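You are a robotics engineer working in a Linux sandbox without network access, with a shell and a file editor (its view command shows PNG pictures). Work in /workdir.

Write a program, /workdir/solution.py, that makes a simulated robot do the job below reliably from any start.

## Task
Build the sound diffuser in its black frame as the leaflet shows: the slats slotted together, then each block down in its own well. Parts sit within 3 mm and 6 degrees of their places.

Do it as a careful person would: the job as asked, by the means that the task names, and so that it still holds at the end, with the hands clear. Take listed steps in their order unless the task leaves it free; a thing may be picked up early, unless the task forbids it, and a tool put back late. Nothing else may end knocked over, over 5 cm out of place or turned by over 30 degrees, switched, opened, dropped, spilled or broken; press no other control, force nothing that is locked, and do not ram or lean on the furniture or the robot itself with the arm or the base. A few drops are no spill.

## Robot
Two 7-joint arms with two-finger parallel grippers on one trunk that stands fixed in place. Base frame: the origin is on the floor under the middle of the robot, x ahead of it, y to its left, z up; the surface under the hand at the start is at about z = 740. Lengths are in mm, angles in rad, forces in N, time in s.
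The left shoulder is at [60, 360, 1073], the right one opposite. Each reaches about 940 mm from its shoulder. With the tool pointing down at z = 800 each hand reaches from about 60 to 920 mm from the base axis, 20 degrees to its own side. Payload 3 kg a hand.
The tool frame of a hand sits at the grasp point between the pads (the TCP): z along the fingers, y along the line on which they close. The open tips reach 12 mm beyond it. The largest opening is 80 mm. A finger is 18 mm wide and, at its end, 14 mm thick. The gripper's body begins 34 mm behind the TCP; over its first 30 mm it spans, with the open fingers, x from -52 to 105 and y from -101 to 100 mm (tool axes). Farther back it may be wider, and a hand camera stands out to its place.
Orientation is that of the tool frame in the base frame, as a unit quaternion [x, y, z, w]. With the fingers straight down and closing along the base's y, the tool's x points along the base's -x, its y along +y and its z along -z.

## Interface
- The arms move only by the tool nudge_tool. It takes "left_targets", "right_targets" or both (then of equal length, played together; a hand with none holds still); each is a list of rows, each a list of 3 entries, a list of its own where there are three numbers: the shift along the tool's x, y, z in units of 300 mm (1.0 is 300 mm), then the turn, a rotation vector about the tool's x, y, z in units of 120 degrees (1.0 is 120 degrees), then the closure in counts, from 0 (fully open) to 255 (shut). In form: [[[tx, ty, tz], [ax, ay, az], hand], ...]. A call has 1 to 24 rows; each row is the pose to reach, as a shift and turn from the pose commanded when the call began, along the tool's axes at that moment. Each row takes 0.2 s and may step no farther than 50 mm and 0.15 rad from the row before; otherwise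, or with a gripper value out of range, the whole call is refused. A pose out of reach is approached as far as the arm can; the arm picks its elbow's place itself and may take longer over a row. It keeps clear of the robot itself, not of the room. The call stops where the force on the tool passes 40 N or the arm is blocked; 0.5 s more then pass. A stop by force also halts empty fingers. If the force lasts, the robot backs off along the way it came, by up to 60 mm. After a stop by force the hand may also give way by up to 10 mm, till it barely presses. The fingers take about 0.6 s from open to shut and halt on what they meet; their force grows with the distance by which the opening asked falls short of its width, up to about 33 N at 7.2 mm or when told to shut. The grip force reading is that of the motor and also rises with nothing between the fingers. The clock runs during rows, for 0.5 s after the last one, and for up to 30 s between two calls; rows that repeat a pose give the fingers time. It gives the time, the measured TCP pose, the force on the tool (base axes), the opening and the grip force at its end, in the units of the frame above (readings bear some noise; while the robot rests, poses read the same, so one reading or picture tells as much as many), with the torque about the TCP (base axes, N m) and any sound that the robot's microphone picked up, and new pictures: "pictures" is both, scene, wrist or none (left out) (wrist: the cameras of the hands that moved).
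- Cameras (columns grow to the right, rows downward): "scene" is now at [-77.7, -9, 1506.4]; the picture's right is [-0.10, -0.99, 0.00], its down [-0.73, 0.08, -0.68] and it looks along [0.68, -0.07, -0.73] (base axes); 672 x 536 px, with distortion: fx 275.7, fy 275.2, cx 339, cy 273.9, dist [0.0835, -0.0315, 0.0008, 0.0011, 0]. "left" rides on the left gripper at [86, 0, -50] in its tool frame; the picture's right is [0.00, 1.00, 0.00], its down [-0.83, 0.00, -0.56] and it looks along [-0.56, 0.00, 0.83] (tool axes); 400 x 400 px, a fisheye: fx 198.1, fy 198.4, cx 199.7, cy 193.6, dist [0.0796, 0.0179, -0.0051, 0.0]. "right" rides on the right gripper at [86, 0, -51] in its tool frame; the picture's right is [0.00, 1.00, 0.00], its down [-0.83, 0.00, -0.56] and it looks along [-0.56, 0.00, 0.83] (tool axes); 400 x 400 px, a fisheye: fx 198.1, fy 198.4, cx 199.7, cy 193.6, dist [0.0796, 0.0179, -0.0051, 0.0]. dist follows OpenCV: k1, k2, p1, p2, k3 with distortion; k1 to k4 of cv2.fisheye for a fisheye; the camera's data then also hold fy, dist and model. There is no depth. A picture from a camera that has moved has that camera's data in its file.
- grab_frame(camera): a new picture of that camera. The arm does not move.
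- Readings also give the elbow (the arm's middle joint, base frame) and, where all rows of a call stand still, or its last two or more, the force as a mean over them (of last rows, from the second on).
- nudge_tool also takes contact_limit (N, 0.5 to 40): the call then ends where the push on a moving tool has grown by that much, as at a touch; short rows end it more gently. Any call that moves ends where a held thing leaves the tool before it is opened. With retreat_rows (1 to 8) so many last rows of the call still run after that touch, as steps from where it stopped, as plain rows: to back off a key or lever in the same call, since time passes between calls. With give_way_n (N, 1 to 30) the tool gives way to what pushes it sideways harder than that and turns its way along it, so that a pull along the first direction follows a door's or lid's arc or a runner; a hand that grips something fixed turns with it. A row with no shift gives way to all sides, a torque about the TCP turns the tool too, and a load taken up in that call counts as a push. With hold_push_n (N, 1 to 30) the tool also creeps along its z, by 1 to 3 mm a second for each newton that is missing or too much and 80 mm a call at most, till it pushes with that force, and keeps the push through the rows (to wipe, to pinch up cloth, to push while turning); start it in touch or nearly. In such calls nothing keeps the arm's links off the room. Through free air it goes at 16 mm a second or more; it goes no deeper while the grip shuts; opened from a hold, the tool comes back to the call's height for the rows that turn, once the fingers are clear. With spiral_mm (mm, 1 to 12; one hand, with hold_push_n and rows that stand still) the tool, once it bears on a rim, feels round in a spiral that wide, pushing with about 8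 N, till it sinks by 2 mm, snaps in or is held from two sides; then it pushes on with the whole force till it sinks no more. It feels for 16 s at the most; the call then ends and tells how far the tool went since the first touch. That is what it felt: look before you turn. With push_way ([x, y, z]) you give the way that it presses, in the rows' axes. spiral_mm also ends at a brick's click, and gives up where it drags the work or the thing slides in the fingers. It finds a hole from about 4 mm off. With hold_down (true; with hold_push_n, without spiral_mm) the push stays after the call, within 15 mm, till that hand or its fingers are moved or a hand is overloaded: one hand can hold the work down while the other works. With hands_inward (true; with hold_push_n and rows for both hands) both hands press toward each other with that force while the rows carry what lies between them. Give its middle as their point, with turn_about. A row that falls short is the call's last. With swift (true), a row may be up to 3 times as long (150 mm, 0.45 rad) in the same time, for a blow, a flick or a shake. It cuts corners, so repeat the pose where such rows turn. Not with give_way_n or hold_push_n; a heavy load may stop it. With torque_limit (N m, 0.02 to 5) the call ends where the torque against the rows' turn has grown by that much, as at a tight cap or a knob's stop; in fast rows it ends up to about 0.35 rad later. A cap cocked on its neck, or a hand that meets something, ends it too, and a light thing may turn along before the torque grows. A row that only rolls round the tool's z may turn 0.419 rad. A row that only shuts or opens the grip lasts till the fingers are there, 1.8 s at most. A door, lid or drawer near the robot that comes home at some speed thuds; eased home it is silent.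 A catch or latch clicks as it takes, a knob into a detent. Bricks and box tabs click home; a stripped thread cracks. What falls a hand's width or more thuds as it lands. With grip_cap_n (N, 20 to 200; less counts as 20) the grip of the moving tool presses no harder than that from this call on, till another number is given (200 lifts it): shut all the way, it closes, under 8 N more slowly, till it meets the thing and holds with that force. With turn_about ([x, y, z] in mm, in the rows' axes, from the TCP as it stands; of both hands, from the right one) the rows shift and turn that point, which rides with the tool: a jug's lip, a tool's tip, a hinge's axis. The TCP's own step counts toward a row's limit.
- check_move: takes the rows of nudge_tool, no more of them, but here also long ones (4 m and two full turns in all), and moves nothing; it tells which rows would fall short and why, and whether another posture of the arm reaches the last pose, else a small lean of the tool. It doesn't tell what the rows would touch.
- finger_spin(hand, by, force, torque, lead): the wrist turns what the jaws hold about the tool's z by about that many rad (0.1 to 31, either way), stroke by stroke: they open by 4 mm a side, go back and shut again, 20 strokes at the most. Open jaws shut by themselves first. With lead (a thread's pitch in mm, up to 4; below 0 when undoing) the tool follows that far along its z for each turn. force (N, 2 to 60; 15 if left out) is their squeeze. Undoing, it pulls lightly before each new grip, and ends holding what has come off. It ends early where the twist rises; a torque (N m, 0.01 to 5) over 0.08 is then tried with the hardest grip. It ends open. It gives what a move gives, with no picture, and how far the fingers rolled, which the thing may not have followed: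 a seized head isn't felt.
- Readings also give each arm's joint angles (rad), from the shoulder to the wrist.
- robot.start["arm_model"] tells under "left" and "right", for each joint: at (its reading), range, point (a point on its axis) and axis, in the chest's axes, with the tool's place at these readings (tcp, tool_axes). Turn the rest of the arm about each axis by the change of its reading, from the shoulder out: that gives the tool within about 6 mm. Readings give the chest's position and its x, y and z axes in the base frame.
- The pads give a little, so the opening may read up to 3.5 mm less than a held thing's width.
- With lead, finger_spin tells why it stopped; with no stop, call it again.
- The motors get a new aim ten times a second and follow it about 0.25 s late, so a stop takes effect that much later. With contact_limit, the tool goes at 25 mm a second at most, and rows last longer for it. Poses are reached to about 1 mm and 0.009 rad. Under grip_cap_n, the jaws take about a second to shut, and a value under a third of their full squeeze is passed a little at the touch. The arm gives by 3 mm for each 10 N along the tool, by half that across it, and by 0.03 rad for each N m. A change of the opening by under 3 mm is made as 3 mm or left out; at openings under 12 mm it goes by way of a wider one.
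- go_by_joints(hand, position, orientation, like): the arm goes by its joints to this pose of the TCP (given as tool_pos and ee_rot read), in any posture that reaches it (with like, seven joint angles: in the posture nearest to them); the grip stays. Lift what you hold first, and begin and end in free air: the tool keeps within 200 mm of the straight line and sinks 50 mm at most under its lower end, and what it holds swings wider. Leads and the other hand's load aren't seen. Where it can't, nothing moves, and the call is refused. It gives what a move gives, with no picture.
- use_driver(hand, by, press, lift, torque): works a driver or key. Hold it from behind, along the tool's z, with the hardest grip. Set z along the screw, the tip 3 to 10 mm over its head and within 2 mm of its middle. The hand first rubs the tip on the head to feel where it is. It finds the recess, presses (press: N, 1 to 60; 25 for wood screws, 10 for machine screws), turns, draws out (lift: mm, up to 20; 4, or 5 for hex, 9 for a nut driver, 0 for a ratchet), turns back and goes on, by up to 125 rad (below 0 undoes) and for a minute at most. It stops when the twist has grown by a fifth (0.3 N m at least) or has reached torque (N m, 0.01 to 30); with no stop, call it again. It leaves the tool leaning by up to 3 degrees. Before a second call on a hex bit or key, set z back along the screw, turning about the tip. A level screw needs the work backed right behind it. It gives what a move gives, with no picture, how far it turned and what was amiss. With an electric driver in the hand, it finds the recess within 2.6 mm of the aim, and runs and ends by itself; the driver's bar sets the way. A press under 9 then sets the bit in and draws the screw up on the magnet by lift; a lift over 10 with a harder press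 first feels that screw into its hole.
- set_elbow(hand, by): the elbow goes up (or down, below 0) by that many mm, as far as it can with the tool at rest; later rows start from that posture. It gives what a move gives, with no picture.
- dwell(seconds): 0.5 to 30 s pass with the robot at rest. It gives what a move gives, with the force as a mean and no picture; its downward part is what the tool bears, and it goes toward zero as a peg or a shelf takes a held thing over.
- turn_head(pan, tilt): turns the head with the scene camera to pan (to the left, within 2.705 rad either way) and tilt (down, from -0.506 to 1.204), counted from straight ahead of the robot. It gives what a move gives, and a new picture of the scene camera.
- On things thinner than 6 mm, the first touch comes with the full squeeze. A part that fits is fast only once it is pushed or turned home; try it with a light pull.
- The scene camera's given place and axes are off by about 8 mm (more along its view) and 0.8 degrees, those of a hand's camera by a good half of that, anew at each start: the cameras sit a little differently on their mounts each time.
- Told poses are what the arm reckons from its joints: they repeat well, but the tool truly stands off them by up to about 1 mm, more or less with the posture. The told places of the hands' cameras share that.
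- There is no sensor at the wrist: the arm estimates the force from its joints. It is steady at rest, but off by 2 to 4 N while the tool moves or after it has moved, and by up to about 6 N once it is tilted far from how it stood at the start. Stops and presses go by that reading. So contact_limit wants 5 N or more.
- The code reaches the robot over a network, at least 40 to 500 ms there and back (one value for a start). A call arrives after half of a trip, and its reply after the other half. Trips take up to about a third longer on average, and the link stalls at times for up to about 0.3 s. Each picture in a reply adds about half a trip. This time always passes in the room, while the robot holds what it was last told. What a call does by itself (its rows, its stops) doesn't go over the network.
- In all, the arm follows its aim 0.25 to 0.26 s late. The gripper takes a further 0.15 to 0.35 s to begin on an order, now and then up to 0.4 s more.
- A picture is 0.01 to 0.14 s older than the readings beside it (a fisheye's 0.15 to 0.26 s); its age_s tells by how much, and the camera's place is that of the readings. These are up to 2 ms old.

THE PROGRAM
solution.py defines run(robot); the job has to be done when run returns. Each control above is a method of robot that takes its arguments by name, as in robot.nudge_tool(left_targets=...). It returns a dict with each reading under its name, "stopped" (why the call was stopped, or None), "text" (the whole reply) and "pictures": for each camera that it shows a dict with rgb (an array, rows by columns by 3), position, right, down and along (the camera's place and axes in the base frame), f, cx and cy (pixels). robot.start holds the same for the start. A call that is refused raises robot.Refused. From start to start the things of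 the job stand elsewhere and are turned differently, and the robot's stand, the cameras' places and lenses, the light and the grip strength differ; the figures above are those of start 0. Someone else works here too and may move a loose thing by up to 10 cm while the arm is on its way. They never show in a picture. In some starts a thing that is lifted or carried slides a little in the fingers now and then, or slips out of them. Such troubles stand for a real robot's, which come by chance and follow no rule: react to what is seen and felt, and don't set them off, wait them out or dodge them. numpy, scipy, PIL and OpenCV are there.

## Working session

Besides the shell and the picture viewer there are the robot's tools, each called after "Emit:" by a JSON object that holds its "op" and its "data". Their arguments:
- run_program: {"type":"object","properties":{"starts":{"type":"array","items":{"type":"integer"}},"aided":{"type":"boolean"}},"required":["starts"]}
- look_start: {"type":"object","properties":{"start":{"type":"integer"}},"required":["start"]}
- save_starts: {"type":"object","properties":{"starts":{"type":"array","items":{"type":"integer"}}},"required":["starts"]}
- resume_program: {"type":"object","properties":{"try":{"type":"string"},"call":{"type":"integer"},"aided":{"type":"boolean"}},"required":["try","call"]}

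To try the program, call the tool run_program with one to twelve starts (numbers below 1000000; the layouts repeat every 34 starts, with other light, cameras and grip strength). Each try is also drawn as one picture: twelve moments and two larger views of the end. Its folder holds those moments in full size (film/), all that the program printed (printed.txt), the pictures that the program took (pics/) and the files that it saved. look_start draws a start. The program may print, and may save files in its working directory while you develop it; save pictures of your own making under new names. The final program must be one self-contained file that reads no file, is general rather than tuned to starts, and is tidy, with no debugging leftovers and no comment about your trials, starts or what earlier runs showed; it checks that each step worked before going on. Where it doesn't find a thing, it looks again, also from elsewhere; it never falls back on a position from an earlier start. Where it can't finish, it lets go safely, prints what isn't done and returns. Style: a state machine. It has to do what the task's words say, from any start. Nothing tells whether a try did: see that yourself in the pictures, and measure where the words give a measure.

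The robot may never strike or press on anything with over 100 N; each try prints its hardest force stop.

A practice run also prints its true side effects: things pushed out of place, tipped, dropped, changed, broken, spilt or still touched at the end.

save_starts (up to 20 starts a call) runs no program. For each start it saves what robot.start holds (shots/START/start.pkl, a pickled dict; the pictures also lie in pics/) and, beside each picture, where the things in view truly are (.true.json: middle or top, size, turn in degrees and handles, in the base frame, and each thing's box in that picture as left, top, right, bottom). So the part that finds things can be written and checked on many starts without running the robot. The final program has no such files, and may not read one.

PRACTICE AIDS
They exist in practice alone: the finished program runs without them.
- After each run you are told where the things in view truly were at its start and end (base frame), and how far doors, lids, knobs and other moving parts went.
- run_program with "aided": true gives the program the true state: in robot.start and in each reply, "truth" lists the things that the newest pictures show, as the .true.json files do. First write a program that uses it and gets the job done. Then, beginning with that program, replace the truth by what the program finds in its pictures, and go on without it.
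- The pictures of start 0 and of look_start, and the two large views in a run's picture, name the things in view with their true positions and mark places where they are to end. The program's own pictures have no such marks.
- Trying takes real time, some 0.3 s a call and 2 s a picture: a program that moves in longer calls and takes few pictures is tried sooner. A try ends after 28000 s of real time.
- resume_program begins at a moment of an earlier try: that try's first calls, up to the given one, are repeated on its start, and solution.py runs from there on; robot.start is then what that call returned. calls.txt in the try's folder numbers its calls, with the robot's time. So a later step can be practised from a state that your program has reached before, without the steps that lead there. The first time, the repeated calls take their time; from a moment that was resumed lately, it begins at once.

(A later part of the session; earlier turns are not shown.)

Emit:
{"op": "run_program", "data": {"starts": [134,135,136,137,138,139,140,141,142,143,144,145], "aided": false}}

```text
start 134: the program ran to its end; ended at 1151 s after 430 calls; force stops 0; side effects: none; picture: runs/031_start134/film.png
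truly, at the start (base frame, mm): long slat middle [684.0, 305.0, 758.0], turned -90.0 degrees; long slat middle [720.0, 305.0, 758.0], turned -90.0 degrees; short slat middle [540.0, 305.0, 758.0], turned -90.0 degrees; short slat middle [576.0, 305.0, 758.0], turned -90.0 degrees; short slat middle [612.0, 305.0, 758.0], turned -90.0 degrees; short slat middle [648.0, 305.0, 758.0], turned -90.0 degrees; white wooden block middle [555.0, -345.0, 766.0], turned -90.0 degrees; white wooden block middle [555.0, -275.0, 766.0], turned -90.0 degrees; white wooden block middle [432.0, -169.0, 762.0], turned -4.0 degrees; white wooden block middle [625.0, -345.0, 766.0], turned -90.0 degrees; orange wooden block middle [625.0, -275.0, 776.0], turned -90.0 degrees; orange wooden block middle [625.0, -205.0, 776.0], turned -90.0 degrees; orange wooden block middle [695.0, -345.0, 776.0], turned -90.0 degrees; orange wooden block middle [695.0, -275.0, 776.0], turned -90.0 degrees; green wooden block middle [695.0, -205.0, 786.0], turned -90.0 degrees; green wooden block middle [765.0, -345.0, 786.0], turned -90.0 degrees
truly, at the end (base frame, mm): long slat middle [633.0, 11.0, 772.0], turned -90.0 degrees; long slat middle [588.0, 10.0, 772.0], turned -90.0 degrees; short slat middle [610.0, 78.0, 772.0], turned 0.0 degrees; short slat middle [611.0, 33.0, 772.0], turned -180.0 degrees; short slat middle [611.0, -12.0, 772.0], turned -179.0 degrees; short slat middle [611.0, -57.0, 772.0], turned -179.0 degrees; white wooden block middle [655.0, 56.0, 780.0], turned -90.0 degrees; white wooden block middle [611.0, -80.0, 780.0], turned -90.0 degrees; white wooden block middle [566.0, 101.0, 780.0], turned 1.0 degrees; white wooden block middle [566.0, 9.0, 780.0],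 turned -90.0 degrees; orange wooden block middle [656.0, -34.0, 790.0], turned -90.0 degrees; orange wooden block middle [610.0, 101.0, 790.0], turned -90.0 degrees; orange wooden block middle [566.0, 55.0, 790.0], turned -89.0 degrees; orange wooden block middle [567.0, -80.0, 790.0], turned -89.0 degrees; green wooden block middle [656.0, 101.0, 800.0], turned -89.0 degrees; green wooden block middle [657.0, -80.0, 800.0], turned -90.0 degrees
Placed: long slat, row 1.
Placed: long slat, row 2.
Placed: short slat, column 1.
Placed: short slat, column 2.
Placed: short slat, column 3.
Placed: short slat, column 4.
Trouble: the part has slipped from the fingers.
Placed: white block, row 1, column 2.
Placed: white block, row 2, column 5.
Placed: white block, row 3, column 1.
Placed: white block, row 3, column 3.
Placed: orange block, row 1, column 4.
Placed: orange block, row 2, column 1.
Placed: orange block, row 3, column 2.
Placed: orange block, row 3, column 5.
Placed: green block, row 1, column 1.
Placed: green block, row 1, column 5.
Placed: green block, row 2, column 4.
Placed: brown block, row 1, column 3.
Placed: brown block, row 2, column 2.
Placed: brown block, row 3, column 4.
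The diffuser is built.

start 135: the program ran to its end; ended at 955 s after 417 calls; force stops 0; side effects: none; picture: runs/031_start135/film.png
truly, at the start (base frame, mm): long slat middle [684.0, 305.0, 758.0], turned -90.0 degrees; long slat middle [720.0, 305.0, 758.0], turned -90.0 degrees; short slat middle [540.0, 305.0, 758.0], turned -90.0 degrees; short slat middle [576.0, 305.0, 758.0], turned -90.0 degrees; short slat middle [612.0, 305.0, 758.0], turned -90.0 degrees; short slat middle [648.0, 305.0, 758.0], turned -90.0 degrees; white wooden block middle [566.0, -338.0, 766.0], turned -89.0 degrees; white wooden block middle [481.0, -124.0, 762.0], turned -2.0 degrees; white wooden block middle [554.0, -260.0, 766.0], turned 104.0 degrees; white wooden block middle [636.0, -338.0, 766.0], turned -89.0 degrees; orange wooden block middle [635.0, -268.0, 776.0], turned -89.0 degrees; orange wooden block middle [634.0, -198.0, 776.0], turned -89.0 degrees; orange wooden block middle [706.0, -337.0, 776.0], turned -89.0 degrees; orange wooden block middle [705.0, -267.0, 776.0], turned -89.0 degrees; green wooden block middle [704.0, -197.0, 786.0], turned -89.0 degrees; green wooden block middle [776.0, -336.0, 786.0], turned -89.0 degrees
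truly, at the end (base frame, mm): long slat middle [632.0, 9.0, 772.0], turned -90.0 degrees; long slat middle [588.0, 9.0, 772.0], turned -90.0 degrees; short slat middle [610.0, 77.0, 772.0], turned 0.0 degrees; short slat middle [610.0, 32.0, 772.0], turned 0.0 degrees; short slat middle [610.0, -13.0, 772.0], turned 180.0 degrees; short slat middle [610.0, -58.0, 772.0], turned 0.0 degrees; white wooden block middle [656.0, 54.0, 780.0], turned -90.0 degrees; white wooden block middle [565.0, 100.0, 780.0], turned 0.0 degrees; white wooden block middle [610.0, -81.0, 780.0], turned 90.0 degrees; white wooden block middle [565.0, 9.0, 780.0], turned -90.0 degrees; orange wooden block middle [655.0, -36.0, 790.0], turned -90.0 degrees; orange wooden block middle [610.0, 99.0, 790.0], turned -90.0 degrees; orange wooden block middle [565.0, 55.0, 790.0], turned -90.0 degrees; orange wooden block middle [565.0, -80.0, 790.0], turned -90.0 degrees; green wooden block middle [656.0, 100.0, 800.0], turned -90.0 degrees; green wooden block middle [655.0, -81.0, 800.0], turned -90.0 degrees
Placed: long slat, row 1.
Placed: long slat, row 2.
Placed: short slat, column 1.
Placed: short slat, column 2.
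Placed: short slat, column 3.
Placed: short slat, column 4.
Placed: white block, row 1, column 2.
Placed: white block, row 2, column 5.
Placed: white block, row 3, column 1.
Placed: white block, row 3, column 3.
Placed: orange block, row 1, column 4.
Placed: orange block, row 2, column 1.
Placed: orange block, row 3, column 2.
Placed: orange block, row 3, column 5.
Placed: green block, row 1, column 1.
Placed: green block, row 1, column 5.
Placed: green block, row 2, column 4.
Placed: brown block, row 1, column 3.
Placed: brown block, row 2, column 2.
Placed: brown block, row 3, column 4.
The diffuser is built.

start 136: the program ran to its end; ended at 1017 s after 425 calls; force stops 0; side effects: none; picture: runs/031_start136/film.png
truly, at the start (base frame, mm): long slat middle [684.0, 255.0, 758.0], turned -90.0 degrees; long slat middle [720.0, 255.0, 758.0], turned -90.0 degrees; short slat middle [540.0, 255.0, 758.0], turned -90.0 degrees; short slat middle [576.0, 255.0, 758.0], turned -90.0 degrees; short slat middle [612.0, 255.0, 758.0], turned -90.0 degrees; short slat middle [648.0, 255.0, 758.0], turned -90.0 degrees; white wooden block middle [565.0, -387.0, 766.0], turned -91.0 degrees; white wooden block middle [400.0, -272.0, 762.0], turned -42.0 degrees; white wooden block middle [495.0, -251.0, 762.0], turned 53.0 degrees; white wooden block middle [635.0, -389.0, 766.0], turned -91.0 degrees; orange wooden block middle [636.0, -319.0, 776.0], turned -91.0 degrees; orange wooden block middle [637.0, -249.0, 776.0], turned -91.0 degrees; orange wooden block middle [705.0, -390.0, 776.0], turned -91.0 degrees; orange wooden block middle [706.0, -320.0, 776.0], turned -91.0 degrees; green wooden block middle [707.0, -250.0, 786.0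], turned -91.0 degrees; green wooden block middle [775.0, -391.0, 786.0], turned -91.0 degrees
truly, at the end (base frame, mm): long slat middle [632.0, -40.0, 772.0], turned -90.0 degrees; long slat middle [588.0, -40.0, 772.0], turned -90.0 degrees; short slat middle [610.0, 28.0, 772.0], turned 0.0 degrees; short slat middle [610.0, -17.0, 772.0], turned 0.0 degrees; short slat middle [610.0, -63.0, 772.0], turned 0.0 degrees; short slat middle [610.0, -107.0, 772.0], turned 180.0 degrees; white wooden block middle [565.0, 50.0, 780.0], turned -1.0 degrees; white wooden block middle [610.0, -131.0, 780.0], turned 90.0 degrees; white wooden block middle [565.0, -41.0, 780.0], turned -90.0 degrees; orange wooden block middle [654.0, -85.0, 790.0], turned -90.0 degrees; orange wooden block middle [610.0, 50.0, 790.0], turned -90.0 degrees; orange wooden block middle [565.0, 6.0, 790.0], turned -90.0 degrees; orange wooden block middle [565.0, -130.0, 790.0], turned -90.0 degrees; green wooden block middle [654.0, 51.0, 800.0], turned -90.0 degrees; green wooden block middle [655.0, -130.0, 800.0], turned -90.0 degrees; green wooden block middle [610.0, -84.0, 800.0], turned -90.0 degrees
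Placed: long slat, row 1.
Placed: long slat, row 2.
Placed: short slat, column 1.
Placed: short slat, column 2.
Placed: short slat, column 3.
Placed: short slat, column 4.
Placed: white block, row 1, column 2.
Placed: white block, row 2, column 5.
Placed: white block, row 3, column 1.
Trouble: the part has slipped from the fingers.
Placed: white block, row 3, column 3.
Placed: orange block, row 1, column 4.
Placed: orange block, row 2, column 1.
Trouble: the part has slipped from the fingers.
Placed: orange block, row 3, column 2.
Placed: orange block, row 3, column 5.
Placed: green block, row 1, column 1.
Placed: green block, row 1, column 5.
Placed: green block, row 2, column 4.
Placed: brown block, row 1, column 3.
Placed: brown block, row 2, column 2.
Placed: brown block, row 3, column 4.
The diffuser is built.

start 137: the program ran to its end; ended at 911 s after 375 calls; force stops 0; side effects: none; picture: runs/031_start137/film.png
truly, at the start (base frame, mm): long slat middle [684.0, 155.0, 758.0], turned -90.0 degrees; long slat middle [720.0, 155.0, 758.0], turned -90.0 degrees; short slat middle [540.0, 155.0, 758.0], turned -90.0 degrees; short slat middle [576.0, 155.0, 758.0], turned -90.0 degrees; short slat middle [612.0, 155.0, 758.0], turned -90.0 degrees; short slat middle [648.0, 155.0, 758.0], turned -90.0 degrees; white wooden block middle [557.0, -463.0, 766.0], turned -91.0 degrees; white wooden block middle [559.0, -393.0, 766.0], turned -91.0 degrees; white wooden block middle [453.0, -299.0, 762.0], turned 76.0 degrees; white wooden block middle [627.0, -465.0, 766.0], turned -91.0 degrees; orange wooden block middle [629.0, -395.0, 776.0], turned -91.0 degrees; orange wooden block middle [631.0, -325.0, 776.0], turned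 -91.0 degrees; orange wooden block middle [697.0, -466.0, 776.0], turned -91.0 degrees; orange wooden block middle [699.0, -396.0, 776.0], turned -91.0 degrees; green wooden block middle [701.0, -326.0, 786.0], turned -91.0 degrees; green wooden block middle [767.0, -468.0, 786.0], turned -91.0 degrees
truly, at the end (base frame, mm): long slat middle [633.0, -141.0, 772.0], turned -90.0 degrees; short slat middle [610.0, -73.0, 772.0], turned 0.0 degrees; short slat middle [610.0, -118.0, 772.0], turned -180.0 degrees; short slat middle [610.0, -163.0, 772.0], turned 0.0 degrees; short slat middle [610.0, -208.0, 772.0], turned -180.0 degrees; white wooden block middle [655.0, -95.0, 780.0], turned -90.0 degrees; white wooden block middle [610.0, -231.0, 780.0], turned -90.0 degrees; white wooden block middle [565.0, -50.0, 780.0], turned 90.0 degrees; white wooden block middle [565.0, -141.0, 780.0], turned -90.0 degrees; orange wooden block middle [656.0, -186.0, 790.0], turned -90.0 degrees; orange wooden block middle [609.0, -51.0, 790.0], turned -90.0 degrees; orange wooden block middle [565.0, -96.0, 790.0], turned -90.0 degrees; orange wooden block middle [565.0, -231.0, 790.0], turned -90.0 degrees; green wooden block middle [656.0, -51.0, 800.0], turned -90.0 degrees; green wooden block middle [656.0, -231.0, 800.0], turned -90.0 degrees; green wooden block middle [610.0, -186.0, 800.0], turned -90.0 degrees
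Placed: long slat, row 1.
Placed: long slat, row 2.
Placed: short slat, column 1.
Placed: short slat, column 2.
Placed: short slat, column 3.
Placed: short slat, column 4.
Placed: white block, row 1, column 2.
Placed: white block, row 2, column 5.
Placed: white block, row 3, column 1.
Placed: white block, row 3, column 3.
Placed: orange block, row 1, column 4.
Placed: orange block, row 2, column 1.
Placed: orange block, row 3, column 2.
Placed: orange block, row 3, column 5.
Placed: green block, row 1, column 1.
Placed: green block, row 1, column 5.
Placed: green block, row 2, column 4.
Placed: brown block, row 1, column 3.
Placed: brown block, row 2, column 2.
Placed: brown block, row 3, column 4.
The diffuser is built.

start 138: the program ran to its end; ended at 926 s after 384 calls; force stops 0; side effects: none; picture: runs/031_start138/film.png
truly, at the start (base frame, mm): long slat middle [734.0, 305.0, 758.0], turned -90.0 degrees; long slat middle [770.0, 305.0, 758.0], turned -90.0 degrees; short slat middle [590.0, 305.0, 758.0], turned -90.0 degrees; short slat middle [626.0, 305.0, 758.0], turned -90.0 degrees; short slat middle [662.0, 305.0, 758.0], turned -90.0 degrees; short slat middle [698.0, 305.0, 758.0], turned -90.0 degrees; white wooden block middle [612.0, -330.0, 766.0], turned -90.0 degrees; white wooden block middle [467.0, -242.0, 762.0], turned -180.0 degrees; white wooden block middle [462.0, -167.0, 762.0], turned -110.0 degrees; white wooden block middle [682.0, -330.0, 766.0], turned -90.0 degrees; orange wooden block middle [682.0, -260.0, 776.0], turned -90.0 degrees; orange wooden block middle [682.0, -190.0, 776.0], turned -90.0 degrees; orange wooden block middle [752.0, -330.0, 776.0], turned -90.0 degrees; orange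 wooden block middle [752.0, -260.0, 776.0], turned -90.0 degrees; green wooden block middle [752.0, -190.0, 786.0], turned -90.0 degrees; green wooden block middle [822.0, -330.0, 786.0], turned -90.0 degrees
truly, at the end (base frame, mm): long slat middle [682.0, 10.0, 772.0], turned -90.0 degrees; long slat middle [637.0, 10.0, 772.0], turned -90.0 degrees; short slat middle [660.0, 77.0, 772.0], turned 0.0 degrees; short slat middle [660.0, 33.0, 772.0], turned -180.0 degrees; short slat middle [660.0, -13.0, 772.0], turned 0.0 degrees; short slat middle [660.0, -58.0, 772.0], turned 0.0 degrees; white wooden block middle [659.0, -79.0, 780.0], turned -90.0 degrees; white wooden block middle [705.0, 55.0, 780.0], turned 180.0 degrees; white wooden block middle [615.0, 99.0, 780.0], turned -90.0 degrees; white wooden block middle [615.0, 10.0, 780.0], turned -90.0 degrees; orange wooden block middle [705.0, -35.0, 790.0], turned -90.0 degrees; orange wooden block middle [659.0, 101.0, 790.0], turned -90.0 degrees; orange wooden block middle [614.0, 55.0, 790.0], turned -90.0 degrees; orange wooden block middle [614.0, -80.0, 790.0], turned -90.0 degrees; green wooden block middle [704.0, 100.0, 800.0], turned -90.0 degrees; green wooden block middle [705.0, -81.0, 800.0], turned -90.0 degrees
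Placed: long slat, row 1.
Placed: long slat, row 2.
Placed: short slat, column 1.
Placed: short slat, column 2.
Placed: short slat, column 3.
Placed: short slat, column 4.
Placed: white block, row 1, column 2.
Placed: white block, row 2, column 5.
Placed: white block, row 3, column 1.
Placed: white block, row 3, column 3.
Trouble: the orange block is not where it was.
Placed: orange block, row 1, column 4.
Placed: orange block, row 2, column 1.
Placed: orange block, row 3, column 2.
Placed: orange block, row 3, column 5.
Placed: green block, row 1, column 1.
Placed: green block, row 1, column 5.
Placed: green block, row 2, column 4.
Placed: brown block, row 1, column 3.
Placed: brown block, row 2, column 2.
Placed: brown block, row 3, column 4.
The diffuser is built.

start 139: the program ran to its end; ended at 1033 s after 415 calls; force stops 0; side effects: none; picture: runs/031_start139/film.png
truly, at the start (base frame, mm): long slat middle [734.0, 355.0, 758.0], turned -90.0 degrees; long slat middle [770.0, 355.0, 758.0], turned -90.0 degrees; short slat middle [590.0, 355.0, 758.0], turned -90.0 degrees; short slat middle [626.0, 355.0, 758.0], turned -90.0 degrees; short slat middle [662.0, 355.0, 758.0], turned -90.0 degrees; short slat middle [698.0, 355.0, 758.0], turned -90.0 degrees; white wooden block middle [612.0, -267.0, 766.0], turned -92.0 degrees; white wooden block middle [506.0, -155.0, 762.0], turned 33.0 degrees; white wooden block middle [527.0, -67.0, 762.0], turned -15.0 degrees; white wooden block middle [682.0, -269.0, 766.0], turned -92.0 degrees; orange wooden block middle [684.0, -199.0, 776.0], turned -92.0 degrees; orange wooden block middle [686.0, -129.0, 776.0], turned -92.0 degrees; orange wooden block middle [752.0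, -271.0, 776.0], turned -92.0 degrees; orange wooden block middle [754.0, -201.0, 776.0], turned -92.0 degrees; green wooden block middle [756.0, -131.0, 786.0], turned -92.0 degrees; green wooden block middle [822.0, -273.0, 786.0], turned -92.0 degrees
truly, at the end (base frame, mm): long slat middle [682.0, 60.0, 772.0], turned -90.0 degrees; long slat middle [637.0, 60.0, 772.0], turned -90.0 degrees; short slat middle [660.0, 128.0, 772.0], turned 0.0 degrees; short slat middle [660.0, 82.0, 772.0], turned -180.0 degrees; short slat middle [660.0, 38.0, 772.0], turned -180.0 degrees; short slat middle [660.0, -7.0, 772.0], turned -180.0 degrees; white wooden block middle [660.0, -31.0, 780.0], turned -90.0 degrees; white wooden block middle [615.0, 151.0, 780.0], turned 0.0 degrees; white wooden block middle [704.0, 104.0, 780.0], turned 0.0 degrees; white wooden block middle [615.0, 60.0, 780.0], turned -90.0 degrees; orange wooden block middle [704.0, 16.0, 790.0], turned -90.0 degrees; orange wooden block middle [660.0, 151.0, 790.0], turned -90.0 degrees; orange wooden block middle [615.0, 104.0, 790.0], turned -90.0 degrees; orange wooden block middle [615.0, -30.0, 790.0], turned -90.0 degrees; green wooden block middle [704.0, 151.0, 800.0], turned -90.0 degrees; green wooden block middle [706.0, -30.0, 800.0], turned -90.0 degrees
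Trouble: the part has slipped from the fingers.
Placed: long slat, row 1.
Placed: long slat, row 2.
Placed: short slat, column 1.
Placed: short slat, column 2.
Placed: short slat, column 3.
Placed: short slat, column 4.
Placed: white block, row 1, column 2.
Placed: white block, row 2, column 5.
Placed: white block, row 3, column 1.
Placed: white block, row 3, column 3.
Placed: orange block, row 1, column 4.
Placed: orange block, row 2, column 1.
Placed: orange block, row 3, column 2.
Placed: orange block, row 3, column 5.
Placed: green block, row 1, column 1.
Placed: green block, row 1, column 5.
Placed: green block, row 2, column 4.
Placed: brown block, row 1, column 3.
Trouble: the part has slipped from the fingers.
Placed: brown block, row 2, column 2.
Placed: brown block, row 3, column 4.
The diffuser is built.

start 140: the program ran to its end; ended at 954 s after 389 calls; force stops 0; side effects: none; picture: runs/031_start140/film.png
truly, at the start (base frame, mm): long slat middle [684.0, 255.0, 758.0], turned -90.0 degrees; long slat middle [720.0, 255.0, 758.0], turned -90.0 degrees; short slat middle [540.0, 255.0, 758.0], turned -90.0 degrees; short slat middle [576.0, 255.0, 758.0], turned -90.0 degrees; short slat middle [612.0, 255.0, 758.0], turned -90.0 degrees; short slat middle [648.0, 255.0, 758.0], turned -90.0 degrees; white wooden block middle [551.0, -361.0, 766.0], turned -94.0 degrees; white wooden block middle [556.0, -291.0, 766.0], turned -94.0 degrees; white wooden block middle [452.0, -310.0, 762.0], turned -56.0 degrees; white wooden block middle [621.0, -366.0, 766.0], turned -94.0 degrees; orange wooden block middle [626.0, -296.0, 776.0], turned -94.0 degrees; orange wooden block middle [630.0, -226.0, 776.0], turned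 -94.0 degrees; orange wooden block middle [691.0, -371.0, 776.0], turned -94.0 degrees; orange wooden block middle [695.0, -301.0, 776.0], turned -94.0 degrees; green wooden block middle [700.0, -231.0, 786.0], turned -94.0 degrees; green wooden block middle [760.0, -376.0, 786.0], turned -94.0 degrees
truly, at the end (base frame, mm): long slat middle [632.0, -40.0, 772.0], turned -90.0 degrees; long slat middle [587.0, -40.0, 772.0], turned -90.0 degrees; short slat middle [610.0, 28.0, 772.0], turned 180.0 degrees; short slat middle [610.0, -17.0, 772.0], turned -180.0 degrees; short slat middle [610.0, -62.0, 772.0], turned 0.0 degrees; short slat middle [610.0, -107.0, 772.0], turned 0.0 degrees; white wooden block middle [655.0, 6.0, 780.0], turned -90.0 degrees; white wooden block middle [609.0, -129.0, 780.0], turned -90.0 degrees; white wooden block middle [566.0, 50.0, 780.0], turned -90.0 degrees; white wooden block middle [564.0, -39.0, 780.0], turned -90.0 degrees; orange wooden block middle [655.0, -84.0, 790.0], turned -90.0 degrees; orange wooden block middle [610.0, 51.0, 790.0], turned -90.0 degrees; orange wooden block middle [565.0, 6.0, 790.0], turned -90.0 degrees; orange wooden block middle [564.0, -130.0, 790.0], turned -90.0 degrees; green wooden block middle [655.0, 51.0, 800.0], turned -90.0 degrees; green wooden block middle [655.0, -129.0, 800.0], turned -91.0 degrees
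Placed: long slat, row 1.
Placed: long slat, row 2.
Placed: short slat, column 1.
Placed: short slat, column 2.
Placed: short slat, column 3.
Placed: short slat, column 4.
Placed: white block, row 1, column 2.
Placed: white block, row 2, column 5.
Trouble: the fingers have missed the white block.
Placed: white block, row 3, column 1.
Placed: white block, row 3, column 3.
Placed: orange block, row 1, column 4.
Placed: orange block, row 2, column 1.
Placed: orange block, row 3, column 2.
Placed: orange block, row 3, column 5.
Placed: green block, row 1, column 1.
Placed: green block, row 1, column 5.
Placed: green block, row 2, column 4.
Placed: brown block, row 1, column 3.
Placed: brown block, row 2, column 2.
Placed: brown block, row 3, column 4.
The diffuser is built.

start 141: the program ran to its end; ended at 1178 s after 483 calls; force stops 0; side effects: none; picture: runs/031_start141/film.png
truly, at the start (base frame, mm): long slat middle [684.0, 355.0, 758.0], turned -90.0 degrees; long slat middle [720.0, 355.0, 758.0], turned -90.0 degrees; short slat middle [540.0, 355.0, 758.0], turned -90.0 degrees; short slat middle [576.0, 355.0, 758.0], turned -90.0 degrees; short slat middle [612.0, 355.0, 758.0], turned -90.0 degrees; short slat middle [648.0, 355.0, 758.0], turned -90.0 degrees; white wooden block middle [555.0, -275.0, 766.0], turned -90.0 degrees; white wooden block middle [483.0, -85.0, 762.0], turned 4.0 degrees; white wooden block middle [402.0, -139.0, 762.0], turned 99.0 degrees; white wooden block middle [625.0, -275.0, 766.0], turned -90.0 degrees; orange wooden block middle [625.0, -205.0, 776.0], turned -90.0 degrees; orange wooden block middle [625.0, -135.0, 776.0], turned -90.0 degrees; orange wooden block middle [695.0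, -275.0, 776.0], turned -90.0 degrees; orange wooden block middle [695.0, -205.0, 776.0], turned -90.0 degrees; green wooden block middle [695.0, -135.0, 786.0], turned -90.0 degrees; green wooden block middle [765.0, -275.0, 786.0], turned -90.0 degrees
truly, at the end (base frame, mm): long slat middle [634.0, 60.0, 772.0], turned -90.0 degrees; long slat middle [589.0, 60.0, 772.0], turned -90.0 degrees; short slat middle [611.0, 127.0, 772.0], turned 0.0 degrees; short slat middle [611.0, 82.0, 772.0], turned 0.0 degrees; short slat middle [611.0, 37.0, 772.0], turned 0.0 degrees; short slat middle [611.0, -8.0, 772.0], turned 180.0 degrees; white wooden block middle [656.0, 105.0, 780.0], turned -90.0 degrees; white wooden block middle [565.0, 149.0, 780.0], turned 0.0 degrees; white wooden block middle [612.0, -30.0, 780.0], turned 90.0 degrees; white wooden block middle [567.0, 59.0, 780.0], turned -90.0 degrees; orange wooden block middle [656.0, 14.0, 790.0], turned -90.0 degrees; orange wooden block middle [612.0, 149.0, 790.0], turned -90.0 degrees; orange wooden block middle [567.0, 105.0, 790.0], turned -90.0 degrees; orange wooden block middle [566.0, -30.0, 790.0], turned -90.0 degrees; green wooden block middle [656.0, 150.0, 800.0], turned -90.0 degrees; green wooden block middle [657.0, -30.0, 800.0], turned -90.0 degrees
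Placed: long slat, row 1.
Placed: long slat, row 2.
Placed: short slat, column 1.
Placed: short slat, column 2.
Placed: short slat, column 3.
Placed: short slat, column 4.
Placed: white block, row 1, column 2.
Placed: white block, row 2, column 5.
Placed: white block, row 3, column 1.
Placed: white block, row 3, column 3.
Placed: orange block, row 1, column 4.
Placed: orange block, row 2, column 1.
Placed: orange block, row 3, column 2.
Placed: orange block, row 3, column 5.
Placed: green block, row 1, column 1.
Placed: green block, row 1, column 5.
Placed: green block, row 2, column 4.
Placed: brown block, row 1, column 3.
Placed: brown block, row 2, column 2.
Placed: brown block, row 3, column 4.
The diffuser is built.

start 142: the program ran to its end; ended at 1203 s after 516 calls; force stops 0; side effects: none; picture: runs/031_start142/film.png
truly, at the start (base frame, mm): long slat middle [734.0, 255.0, 758.0], turned -90.0 degrees; long slat middle [770.0, 255.0, 758.0], turned -90.0 degrees; short slat middle [590.0, 255.0, 758.0], turned -90.0 degrees; short slat middle [626.0, 255.0, 758.0], turned -90.0 degrees; short slat middle [662.0, 255.0, 758.0], turned -90.0 degrees; short slat middle [698.0, 255.0, 758.0], turned -90.0 degrees; white wooden block middle [605.0, -375.0, 766.0], turned -90.0 degrees; white wooden block middle [443.0, -244.0, 762.0], turned 87.0 degrees; white wooden block middle [514.0, -264.0, 762.0], turned 130.0 degrees; white wooden block middle [675.0, -375.0, 766.0], turned -90.0 degrees; orange wooden block middle [675.0, -305.0, 776.0], turned -90.0 degrees; orange wooden block middle [675.0, -235.0, 776.0], turned -90.0 degrees; orange wooden block middle [745.0, -375.0, 776.0], turned -90.0 degrees; orange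 wooden block middle [745.0, -305.0, 776.0], turned -90.0 degrees; green wooden block middle [745.0, -235.0, 786.0], turned -90.0 degrees; green wooden block middle [815.0, -375.0, 786.0], turned -90.0 degrees
truly, at the end (base frame, mm): long slat middle [683.0, -40.0, 772.0], turned -90.0 degrees; short slat middle [661.0, 27.0, 772.0], turned 0.0 degrees; short slat middle [661.0, -18.0, 772.0], turned -180.0 degrees; short slat middle [661.0, -63.0, 772.0], turned -180.0 degrees; short slat middle [661.0, -108.0, 772.0], turned -180.0 degrees; white wooden block middle [661.0, -131.0, 780.0], turned -90.0 degrees; white wooden block middle [706.0, 5.0, 780.0], turned 91.0 degrees; white wooden block middle [616.0, 50.0, 780.0], turned 90.0 degrees; white wooden block middle [615.0, -41.0, 780.0], turned -90.0 degrees; orange wooden block middle [705.0, -86.0, 790.0], turned -90.0 degrees; orange wooden block middle [660.0, 50.0, 790.0], turned -90.0 degrees; orange wooden block middle [615.0, 5.0, 790.0], turned -90.0 degrees; orange wooden block middle [616.0, -131.0, 790.0], turned -90.0 degrees; green wooden block middle [705.0, 50.0, 800.0], turned -90.0 degrees; green wooden block middle [706.0, -130.0, 800.0], turned -90.0 degrees; green wooden block middle [660.0, -85.0, 800.0], turned -90.0 degrees
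Trouble: the long slat does not go in.
Placed: long slat, row 1.
Placed: long slat, row 2.
Placed: short slat, column 1.
Placed: short slat, column 2.
Placed: short slat, column 3.
Placed: short slat, column 4.
Placed: white block, row 1, column 2.
Placed: white block, row 2, column 5.
Placed: white block, row 3, column 1.
Placed: white block, row 3, column 3.
Placed: orange block, row 1, column 4.
Placed: orange block, row 2, column 1.
Placed: orange block, row 3, column 2.
Placed: orange block, row 3, column 5.
Placed: green block, row 1, column 1.
Placed: green block, row 1, column 5.
Placed: green block, row 2, column 4.
Placed: brown block, row 1, column 3.
Placed: brown block, row 2, column 2.
Placed: brown block, row 3, column 4.
The diffuser is built.

start 143: the program ran to its end; ended at 1030 s after 402 calls; force stops 0; side effects: none; picture: runs/031_start143/film.png
truly, at the start (base frame, mm): long slat middle [734.0, 155.0, 758.0], turned -90.0 degrees; long slat middle [770.0, 155.0, 758.0], turned -90.0 degrees; short slat middle [590.0, 155.0, 758.0], turned -90.0 degrees; short slat middle [626.0, 155.0, 758.0], turned -90.0 degrees; short slat middle [662.0, 155.0, 758.0], turned -90.0 degrees; short slat middle [698.0, 155.0, 758.0], turned -90.0 degrees; white wooden block middle [605.0, -475.0, 766.0], turned -90.0 degrees; white wooden block middle [440.0, -340.0, 762.0], turned 98.0 degrees; white wooden block middle [539.0, -305.0, 762.0], turned 151.0 degrees; white wooden block middle [675.0, -475.0, 766.0], turned -90.0 degrees; orange wooden block middle [675.0, -405.0, 776.0], turned -90.0 degrees; orange wooden block middle [675.0, -335.0, 776.0], turned -90.0 degrees; orange wooden block middle [745.0, -475.0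, 776.0], turned -90.0 degrees; orange wooden block middle [745.0, -405.0, 776.0], turned -90.0 degrees; green wooden block middle [745.0, -335.0, 786.0], turned -90.0 degrees; green wooden block middle [815.0, -475.0, 786.0], turned -90.0 degrees
truly, at the end (base frame, mm): long slat middle [683.0, -140.0, 772.0], turned -90.0 degrees; short slat middle [660.0, -72.0, 772.0], turned 180.0 degrees; short slat middle [660.0, -117.0, 772.0], turned -180.0 degrees; short slat middle [660.0, -162.0, 772.0], turned -180.0 degrees; short slat middle [660.0, -207.0, 772.0], turned -180.0 degrees; white wooden block middle [660.0, -230.0, 780.0], turned -90.0 degrees; white wooden block middle [706.0, -95.0, 780.0], turned 90.0 degrees; white wooden block middle [615.0, -50.0, 780.0], turned 180.0 degrees; white wooden block middle [616.0, -141.0, 780.0], turned -90.0 degrees; orange wooden block middle [706.0, -185.0, 790.0], turned -90.0 degrees; orange wooden block middle [659.0, -49.0, 790.0], turned -90.0 degrees; orange wooden block middle [614.0, -95.0, 790.0], turned -90.0 degrees; orange wooden block middle [615.0, -230.0, 790.0], turned -90.0 degrees; green wooden block middle [705.0, -49.0, 800.0], turned -90.0 degrees; green wooden block middle [659.0, -184.0, 800.0], turned -90.0 degrees; green wooden block middle [706.0, -231.0, 800.0], turned -90.0 degrees
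Placed: long slat, row 1.
Placed: long slat, row 2.
Placed: short slat, column 1.
Placed: short slat, column 2.
Placed: short slat, column 3.
Placed: short slat, column 4.
Placed: white block, row 1, column 2.
Placed: white block, row 2, column 5.
Placed: white block, row 3, column 1.
Trouble: the fingers have met something near the white block.
Placed: white block, row 3, column 3.
Placed: orange block, row 1, column 4.
Placed: orange block, row 2, column 1.
Placed: orange block, row 3, column 2.
Placed: orange block, row 3, column 5.
Placed: green block, row 1, column 1.
Placed: green block, row 1, column 5.
Placed: green block, row 2, column 4.
Placed: brown block, row 1, column 3.
Placed: brown block, row 2, column 2.
Placed: brown block, row 3, column 4.
The diffuser is built.

start 144: the program ran to its end; ended at 1180 s after 477 calls; force stops 0; side effects: none; picture: runs/031_start144/film.png
truly, at the start (base frame, mm): long slat middle [784.0, 255.0, 758.0], turned -90.0 degrees; long slat middle [820.0, 255.0, 758.0], turned -90.0 degrees; short slat middle [640.0, 255.0, 758.0], turned -90.0 degrees; short slat middle [676.0, 255.0, 758.0], turned -90.0 degrees; short slat middle [712.0, 255.0, 758.0], turned -90.0 degrees; short slat middle [748.0, 255.0, 758.0], turned -90.0 degrees; white wooden block middle [655.0, -375.0, 766.0], turned -90.0 degrees; white wooden block middle [514.0, -180.0, 762.0], turned -166.0 degrees; white wooden block middle [509.0, -245.0, 762.0], turned -114.0 degrees; white wooden block middle [725.0, -375.0, 766.0], turned -90.0 degrees; orange wooden block middle [725.0, -305.0, 776.0], turned -90.0 degrees; orange wooden block middle [725.0, -235.0, 776.0], turned -90.0 degrees; orange wooden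 block middle [795.0, -375.0, 776.0], turned -90.0 degrees; orange wooden block middle [795.0, -305.0, 776.0], turned -90.0 degrees; green wooden block middle [795.0, -235.0, 786.0], turned -90.0 degrees; green wooden block middle [865.0, -375.0, 786.0], turned -90.0 degrees
truly, at the end (base frame, mm): long slat middle [732.0, -40.0, 772.0], turned -90.0 degrees; short slat middle [710.0, 28.0, 772.0], turned 0.0 degrees; short slat middle [710.0, -18.0, 772.0], turned -180.0 degrees; short slat middle [710.0, -63.0, 772.0], turned -180.0 degrees; short slat middle [710.0, -108.0, 772.0], turned -180.0 degrees; white wooden block middle [755.0, 5.0, 780.0], turned -90.0 degrees; white wooden block middle [709.0, -130.0, 780.0], turned -180.0 degrees; white wooden block middle [665.0, 51.0, 780.0], turned -90.0 degrees; white wooden block middle [665.0, -41.0, 780.0], turned -90.0 degrees; orange wooden block middle [756.0, -85.0, 790.0], turned -90.0 degrees; orange wooden block middle [709.0, 50.0, 790.0], turned -90.0 degrees; orange wooden block middle [665.0, 6.0, 790.0], turned -90.0 degrees; orange wooden block middle [665.0, -130.0, 790.0], turned -90.0 degrees; green wooden block middle [755.0, 50.0, 800.0], turned -90.0 degrees; green wooden block middle [755.0, -130.0, 800.0], turned -90.0 degrees; green wooden block middle [710.0, -85.0, 800.0], turned -90.0 degrees
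Placed: long slat, row 1.
Placed: long slat, row 2.
Placed: short slat, column 1.
Placed: short slat, column 2.
Placed: short slat, column 3.
Placed: short slat, column 4.
Placed: white block, row 1, column 2.
Placed: white block, row 2, column 5.
Placed: white block, row 3, column 1.
Placed: white block, row 3, column 3.
Placed: orange block, row 1, column 4.
Placed: orange block, row 2, column 1.
Placed: orange block, row 3, column 2.
Placed: orange block, row 3, column 5.
Placed: green block, row 1, column 1.
Placed: green block, row 1, column 5.
Placed: green block, row 2, column 4.
Trouble: the brown block does not go in.
Placed: brown block, row 1, column 3.
Placed: brown block, row 2, column 2.
Placed: brown block, row 3, column 4.
The diffuser is built.

start 145: the program ran to its end; ended at 892 s after 399 calls; force stops 0; side effects: none; picture: runs/031_start145/film.png
truly, at the start (base frame, mm): long slat middle [684.0, 255.0, 758.0], turned -90.0 degrees; long slat middle [720.0, 255.0, 758.0], turned -90.0 degrees; short slat middle [540.0, 255.0, 758.0], turned -90.0 degrees; short slat middle [576.0, 255.0, 758.0], turned -90.0 degrees; short slat middle [612.0, 255.0, 758.0], turned -90.0 degrees; short slat middle [648.0, 255.0, 758.0], turned -90.0 degrees; white wooden block middle [565.0, -381.0, 766.0], turned -89.0 degrees; white wooden block middle [411.0, -226.0, 762.0], turned 142.0 degrees; white wooden block middle [577.0, -278.0, 766.0], turned -23.0 degrees; white wooden block middle [635.0, -380.0, 766.0], turned -89.0 degrees; orange wooden block middle [635.0, -310.0, 776.0], turned -89.0 degrees; orange wooden block middle [634.0, -240.0, 776.0], turned -89.0 degrees; orange wooden block middle [705.0, -380.0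, 776.0], turned -89.0 degrees; orange wooden block middle [705.0, -310.0, 776.0], turned -89.0 degrees; green wooden block middle [704.0, -240.0, 786.0], turned -89.0 degrees; green wooden block middle [775.0, -379.0, 786.0], turned -89.0 degrees
truly, at the end (base frame, mm): long slat middle [632.0, -40.0, 772.0], turned -90.0 degrees; short slat middle [610.0, 27.0, 772.0], turned 0.0 degrees; short slat middle [610.0, -18.0, 772.0], turned 180.0 degrees; short slat middle [610.0, -63.0, 772.0], turned 0.0 degrees; short slat middle [610.0, -108.0, 772.0], turned 180.0 degrees; white wooden block middle [655.0, 5.0, 780.0], turned -90.0 degrees; white wooden block middle [565.0, 49.0, 780.0], turned 180.0 degrees; white wooden block middle [609.0, -130.0, 780.0], turned 0.0 degrees; white wooden block middle [566.0, -40.0, 780.0], turned -90.0 degrees; orange wooden block middle [655.0, -86.0, 790.0], turned -90.0 degrees; orange wooden block middle [610.0, 49.0, 790.0], turned -90.0 degrees; orange wooden block middle [565.0, 5.0, 790.0], turned -90.0 degrees; orange wooden block middle [565.0, -130.0, 790.0], turned -90.0 degrees; green wooden block middle [656.0, 49.0, 800.0], turned -90.0 degrees; green wooden block middle [656.0, -131.0, 800.0], turned -90.0 degrees; green wooden block middle [610.0, -86.0, 800.0], turned -90.0 degrees
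Placed: long slat, row 1.
Placed: long slat, row 2.
Placed: short slat, column 1.
Placed: short slat, column 2.
Placed: short slat, column 3.
Placed: short slat, column 4.
Placed: white block, row 1, column 2.
Placed: white block, row 2, column 5.
Placed: white block, row 3, column 1.
Placed: white block, row 3, column 3.
Placed: orange block, row 1, column 4.
Placed: orange block, row 2, column 1.
Placed: orange block, row 3, column 2.
Placed: orange block, row 3, column 5.
Placed: green block, row 1, column 1.
Placed: green block, row 1, column 5.
Placed: green block, row 2, column 4.
Placed: brown block, row 1, column 3.
Placed: brown block, row 2, column 2.
Placed: brown block, row 3, column 4.
The diffuser is built.
```

```bash
cd /workdir; ls runs/031_start142 runs/031_start142/film; ls runs/031_start142/pics | wc -l; sed -n 1,140p runs/031_start142/calls.txt | cut -c1-200; cp solution.py tmp/solution_031.py
```

```text
runs/031_start142:
calls.txt
film
film.png
pics
printed.txt
solution.py

runs/031_start142/film:
00_0s.png
01_42s.png
02_96s.png
03_148s.png
04_216s.png
05_300s.png
06_375s.png
07_521s.png
08_723s.png
09_891s.png
10_1041s.png
11_1203s.png
276
1 3.0 s nudge_tool
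2 4.4 s nudge_tool
3 9.0 s nudge_tool
4 13.2 s nudge_tool
5 15.2 s nudge_tool
6 19.1 s nudge_tool
7 24.2 s nudge_tool
8 27.6 s nudge_tool
9 31.0 s nudge_tool
10 32.9 s nudge_tool
11 36.9 s nudge_tool
12 42.0 s nudge_tool
13 45.1 s nudge_tool
14 47.5 s nudge_tool
15 49.6 s nudge_tool
16 52.9 s nudge_tool
17 55.4 s nudge_tool
18 57.7 s nudge_tool
19 59.9 s nudge_tool
20 84.8 s check_move
21 86.9 s nudge_tool
22 87.8 s nudge_tool
23 90.4 s nudge_tool
24 91.9 s nudge_tool
25 93.7 s nudge_tool
26 96.3 s nudge_tool
27 97.3 s nudge_tool
28 102.7 s nudge_tool
29 106.7 s nudge_tool
30 107.9 s nudge_tool
31 109.5 s nudge_tool
32 110.1 s check_move
33 114.2 s nudge_tool
34 115.2 s nudge_tool
35 120.5 s nudge_tool
36 121.9 s nudge_tool
37 123.8 s nudge_tool
38 126.7 s nudge_tool
39 127.7 s nudge_tool
40 131.9 s nudge_tool
41 133.3 s nudge_tool
42 134.3 s nudge_tool
43 139.4 s nudge_tool
44 144.0 s nudge_tool
45 145.7 s nudge_tool
46 146.6 s nudge_tool
47 147.8 s nudge_tool
48 149.3 s nudge_tool
49 150.7 s nudge_tool
50 151.7 s nudge_tool
51 155.6 s nudge_tool
52 157.0 s nudge_tool
53 158.1 s nudge_tool
54 163.2 s nudge_tool
55 167.8 s nudge_tool
56 169.4 s nudge_tool
57 170.3 s nudge_tool
58 171.5 s nudge_tool
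59 172.9 s nudge_tool
60 174.4 s nudge_tool
61 175.4 s nudge_tool
62 179.5 s nudge_tool
63 180.9 s nudge_tool
64 181.9 s nudge_tool
65 186.9 s nudge_tool
66 191.6 s nudge_tool
67 193.2 s nudge_tool
68 194.0 s nudge_tool
69 195.3 s nudge_tool
70 196.9 s nudge_tool
71 198.3 s nudge_tool
72 199.3 s nudge_tool
73 203.5 s nudge_tool
74 204.9 s nudge_tool
75 205.9 s nudge_tool
76 211.0 s nudge_tool
77 215.6 s nudge_tool
78 217.2 s nudge_tool
79 218.1 s nudge_tool
80 219.3 s nudge_tool
81 220.8 s nudge_tool
82 222.2 s nudge_tool
83 223.4 s nudge_tool
84 227.6 s nudge_tool
85 229.1 s nudge_tool
86 230.1 s nudge_tool
87 235.2 s nudge_tool
88 239.8 s nudge_tool
89 241.4 s nudge_tool
90 242.3 s nudge_tool
91 243.5 s nudge_tool
92 245.0 s nudge_tool
93 246.4 s nudge_tool
94 247.4 s nudge_tool
95 251.5 s nudge_tool
96 253.1 s nudge_tool
97 254.1 s nudge_tool
98 259.1 s nudge_tool
99 263.8 s nudge_tool
100 265.4 s nudge_tool
101 266.2 s nudge_tool
102 267.5 s nudge_tool
103 268.9 s nudge_tool
104 270.3 s nudge_tool
105 271.3 s nudge_tool
106 275.6 s nudge_tool
107 277.1 s nudge_tool
108 278.1 s nudge_tool
109 283.1 s nudge_tool
110 287.8 s nudge_tool
111 289.4 s nudge_tool
112 290.2 s nudge_tool
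113 291.4 s nudge_tool
114 292.9 s nudge_tool
115 294.3 s nudge_tool
116 295.3 s nudge_tool
117 299.6 s nudge_tool
118 301.0 s nudge_tool
119 302.0 s nudge_tool
120 307.1 s nudge_tool
121 311.7 s nudge_tool
122 313.3 s nudge_tool
123 314.2 s nudge_tool
124 315.4 s nudge_tool
125 316.8 s nudge_tool
126 318.3 s nudge_tool
127 319.3 s nudge_tool
128 323.4 s nudge_tool
129 324.9 s nudge_tool
130 325.9 s nudge_tool
131 330.9 s nudge_tool
132 335.6 s nudge_tool
133 337.2 s nudge_tool
134 338.0 s nudge_tool
135 339.3 s nudge_tool
136 340.7 s nudge_tool
137 342.1 s nudge_tool
138 343.1 s nudge_tool
139 347.4 s nudge_tool
140 348.8 s nudge_tool
```

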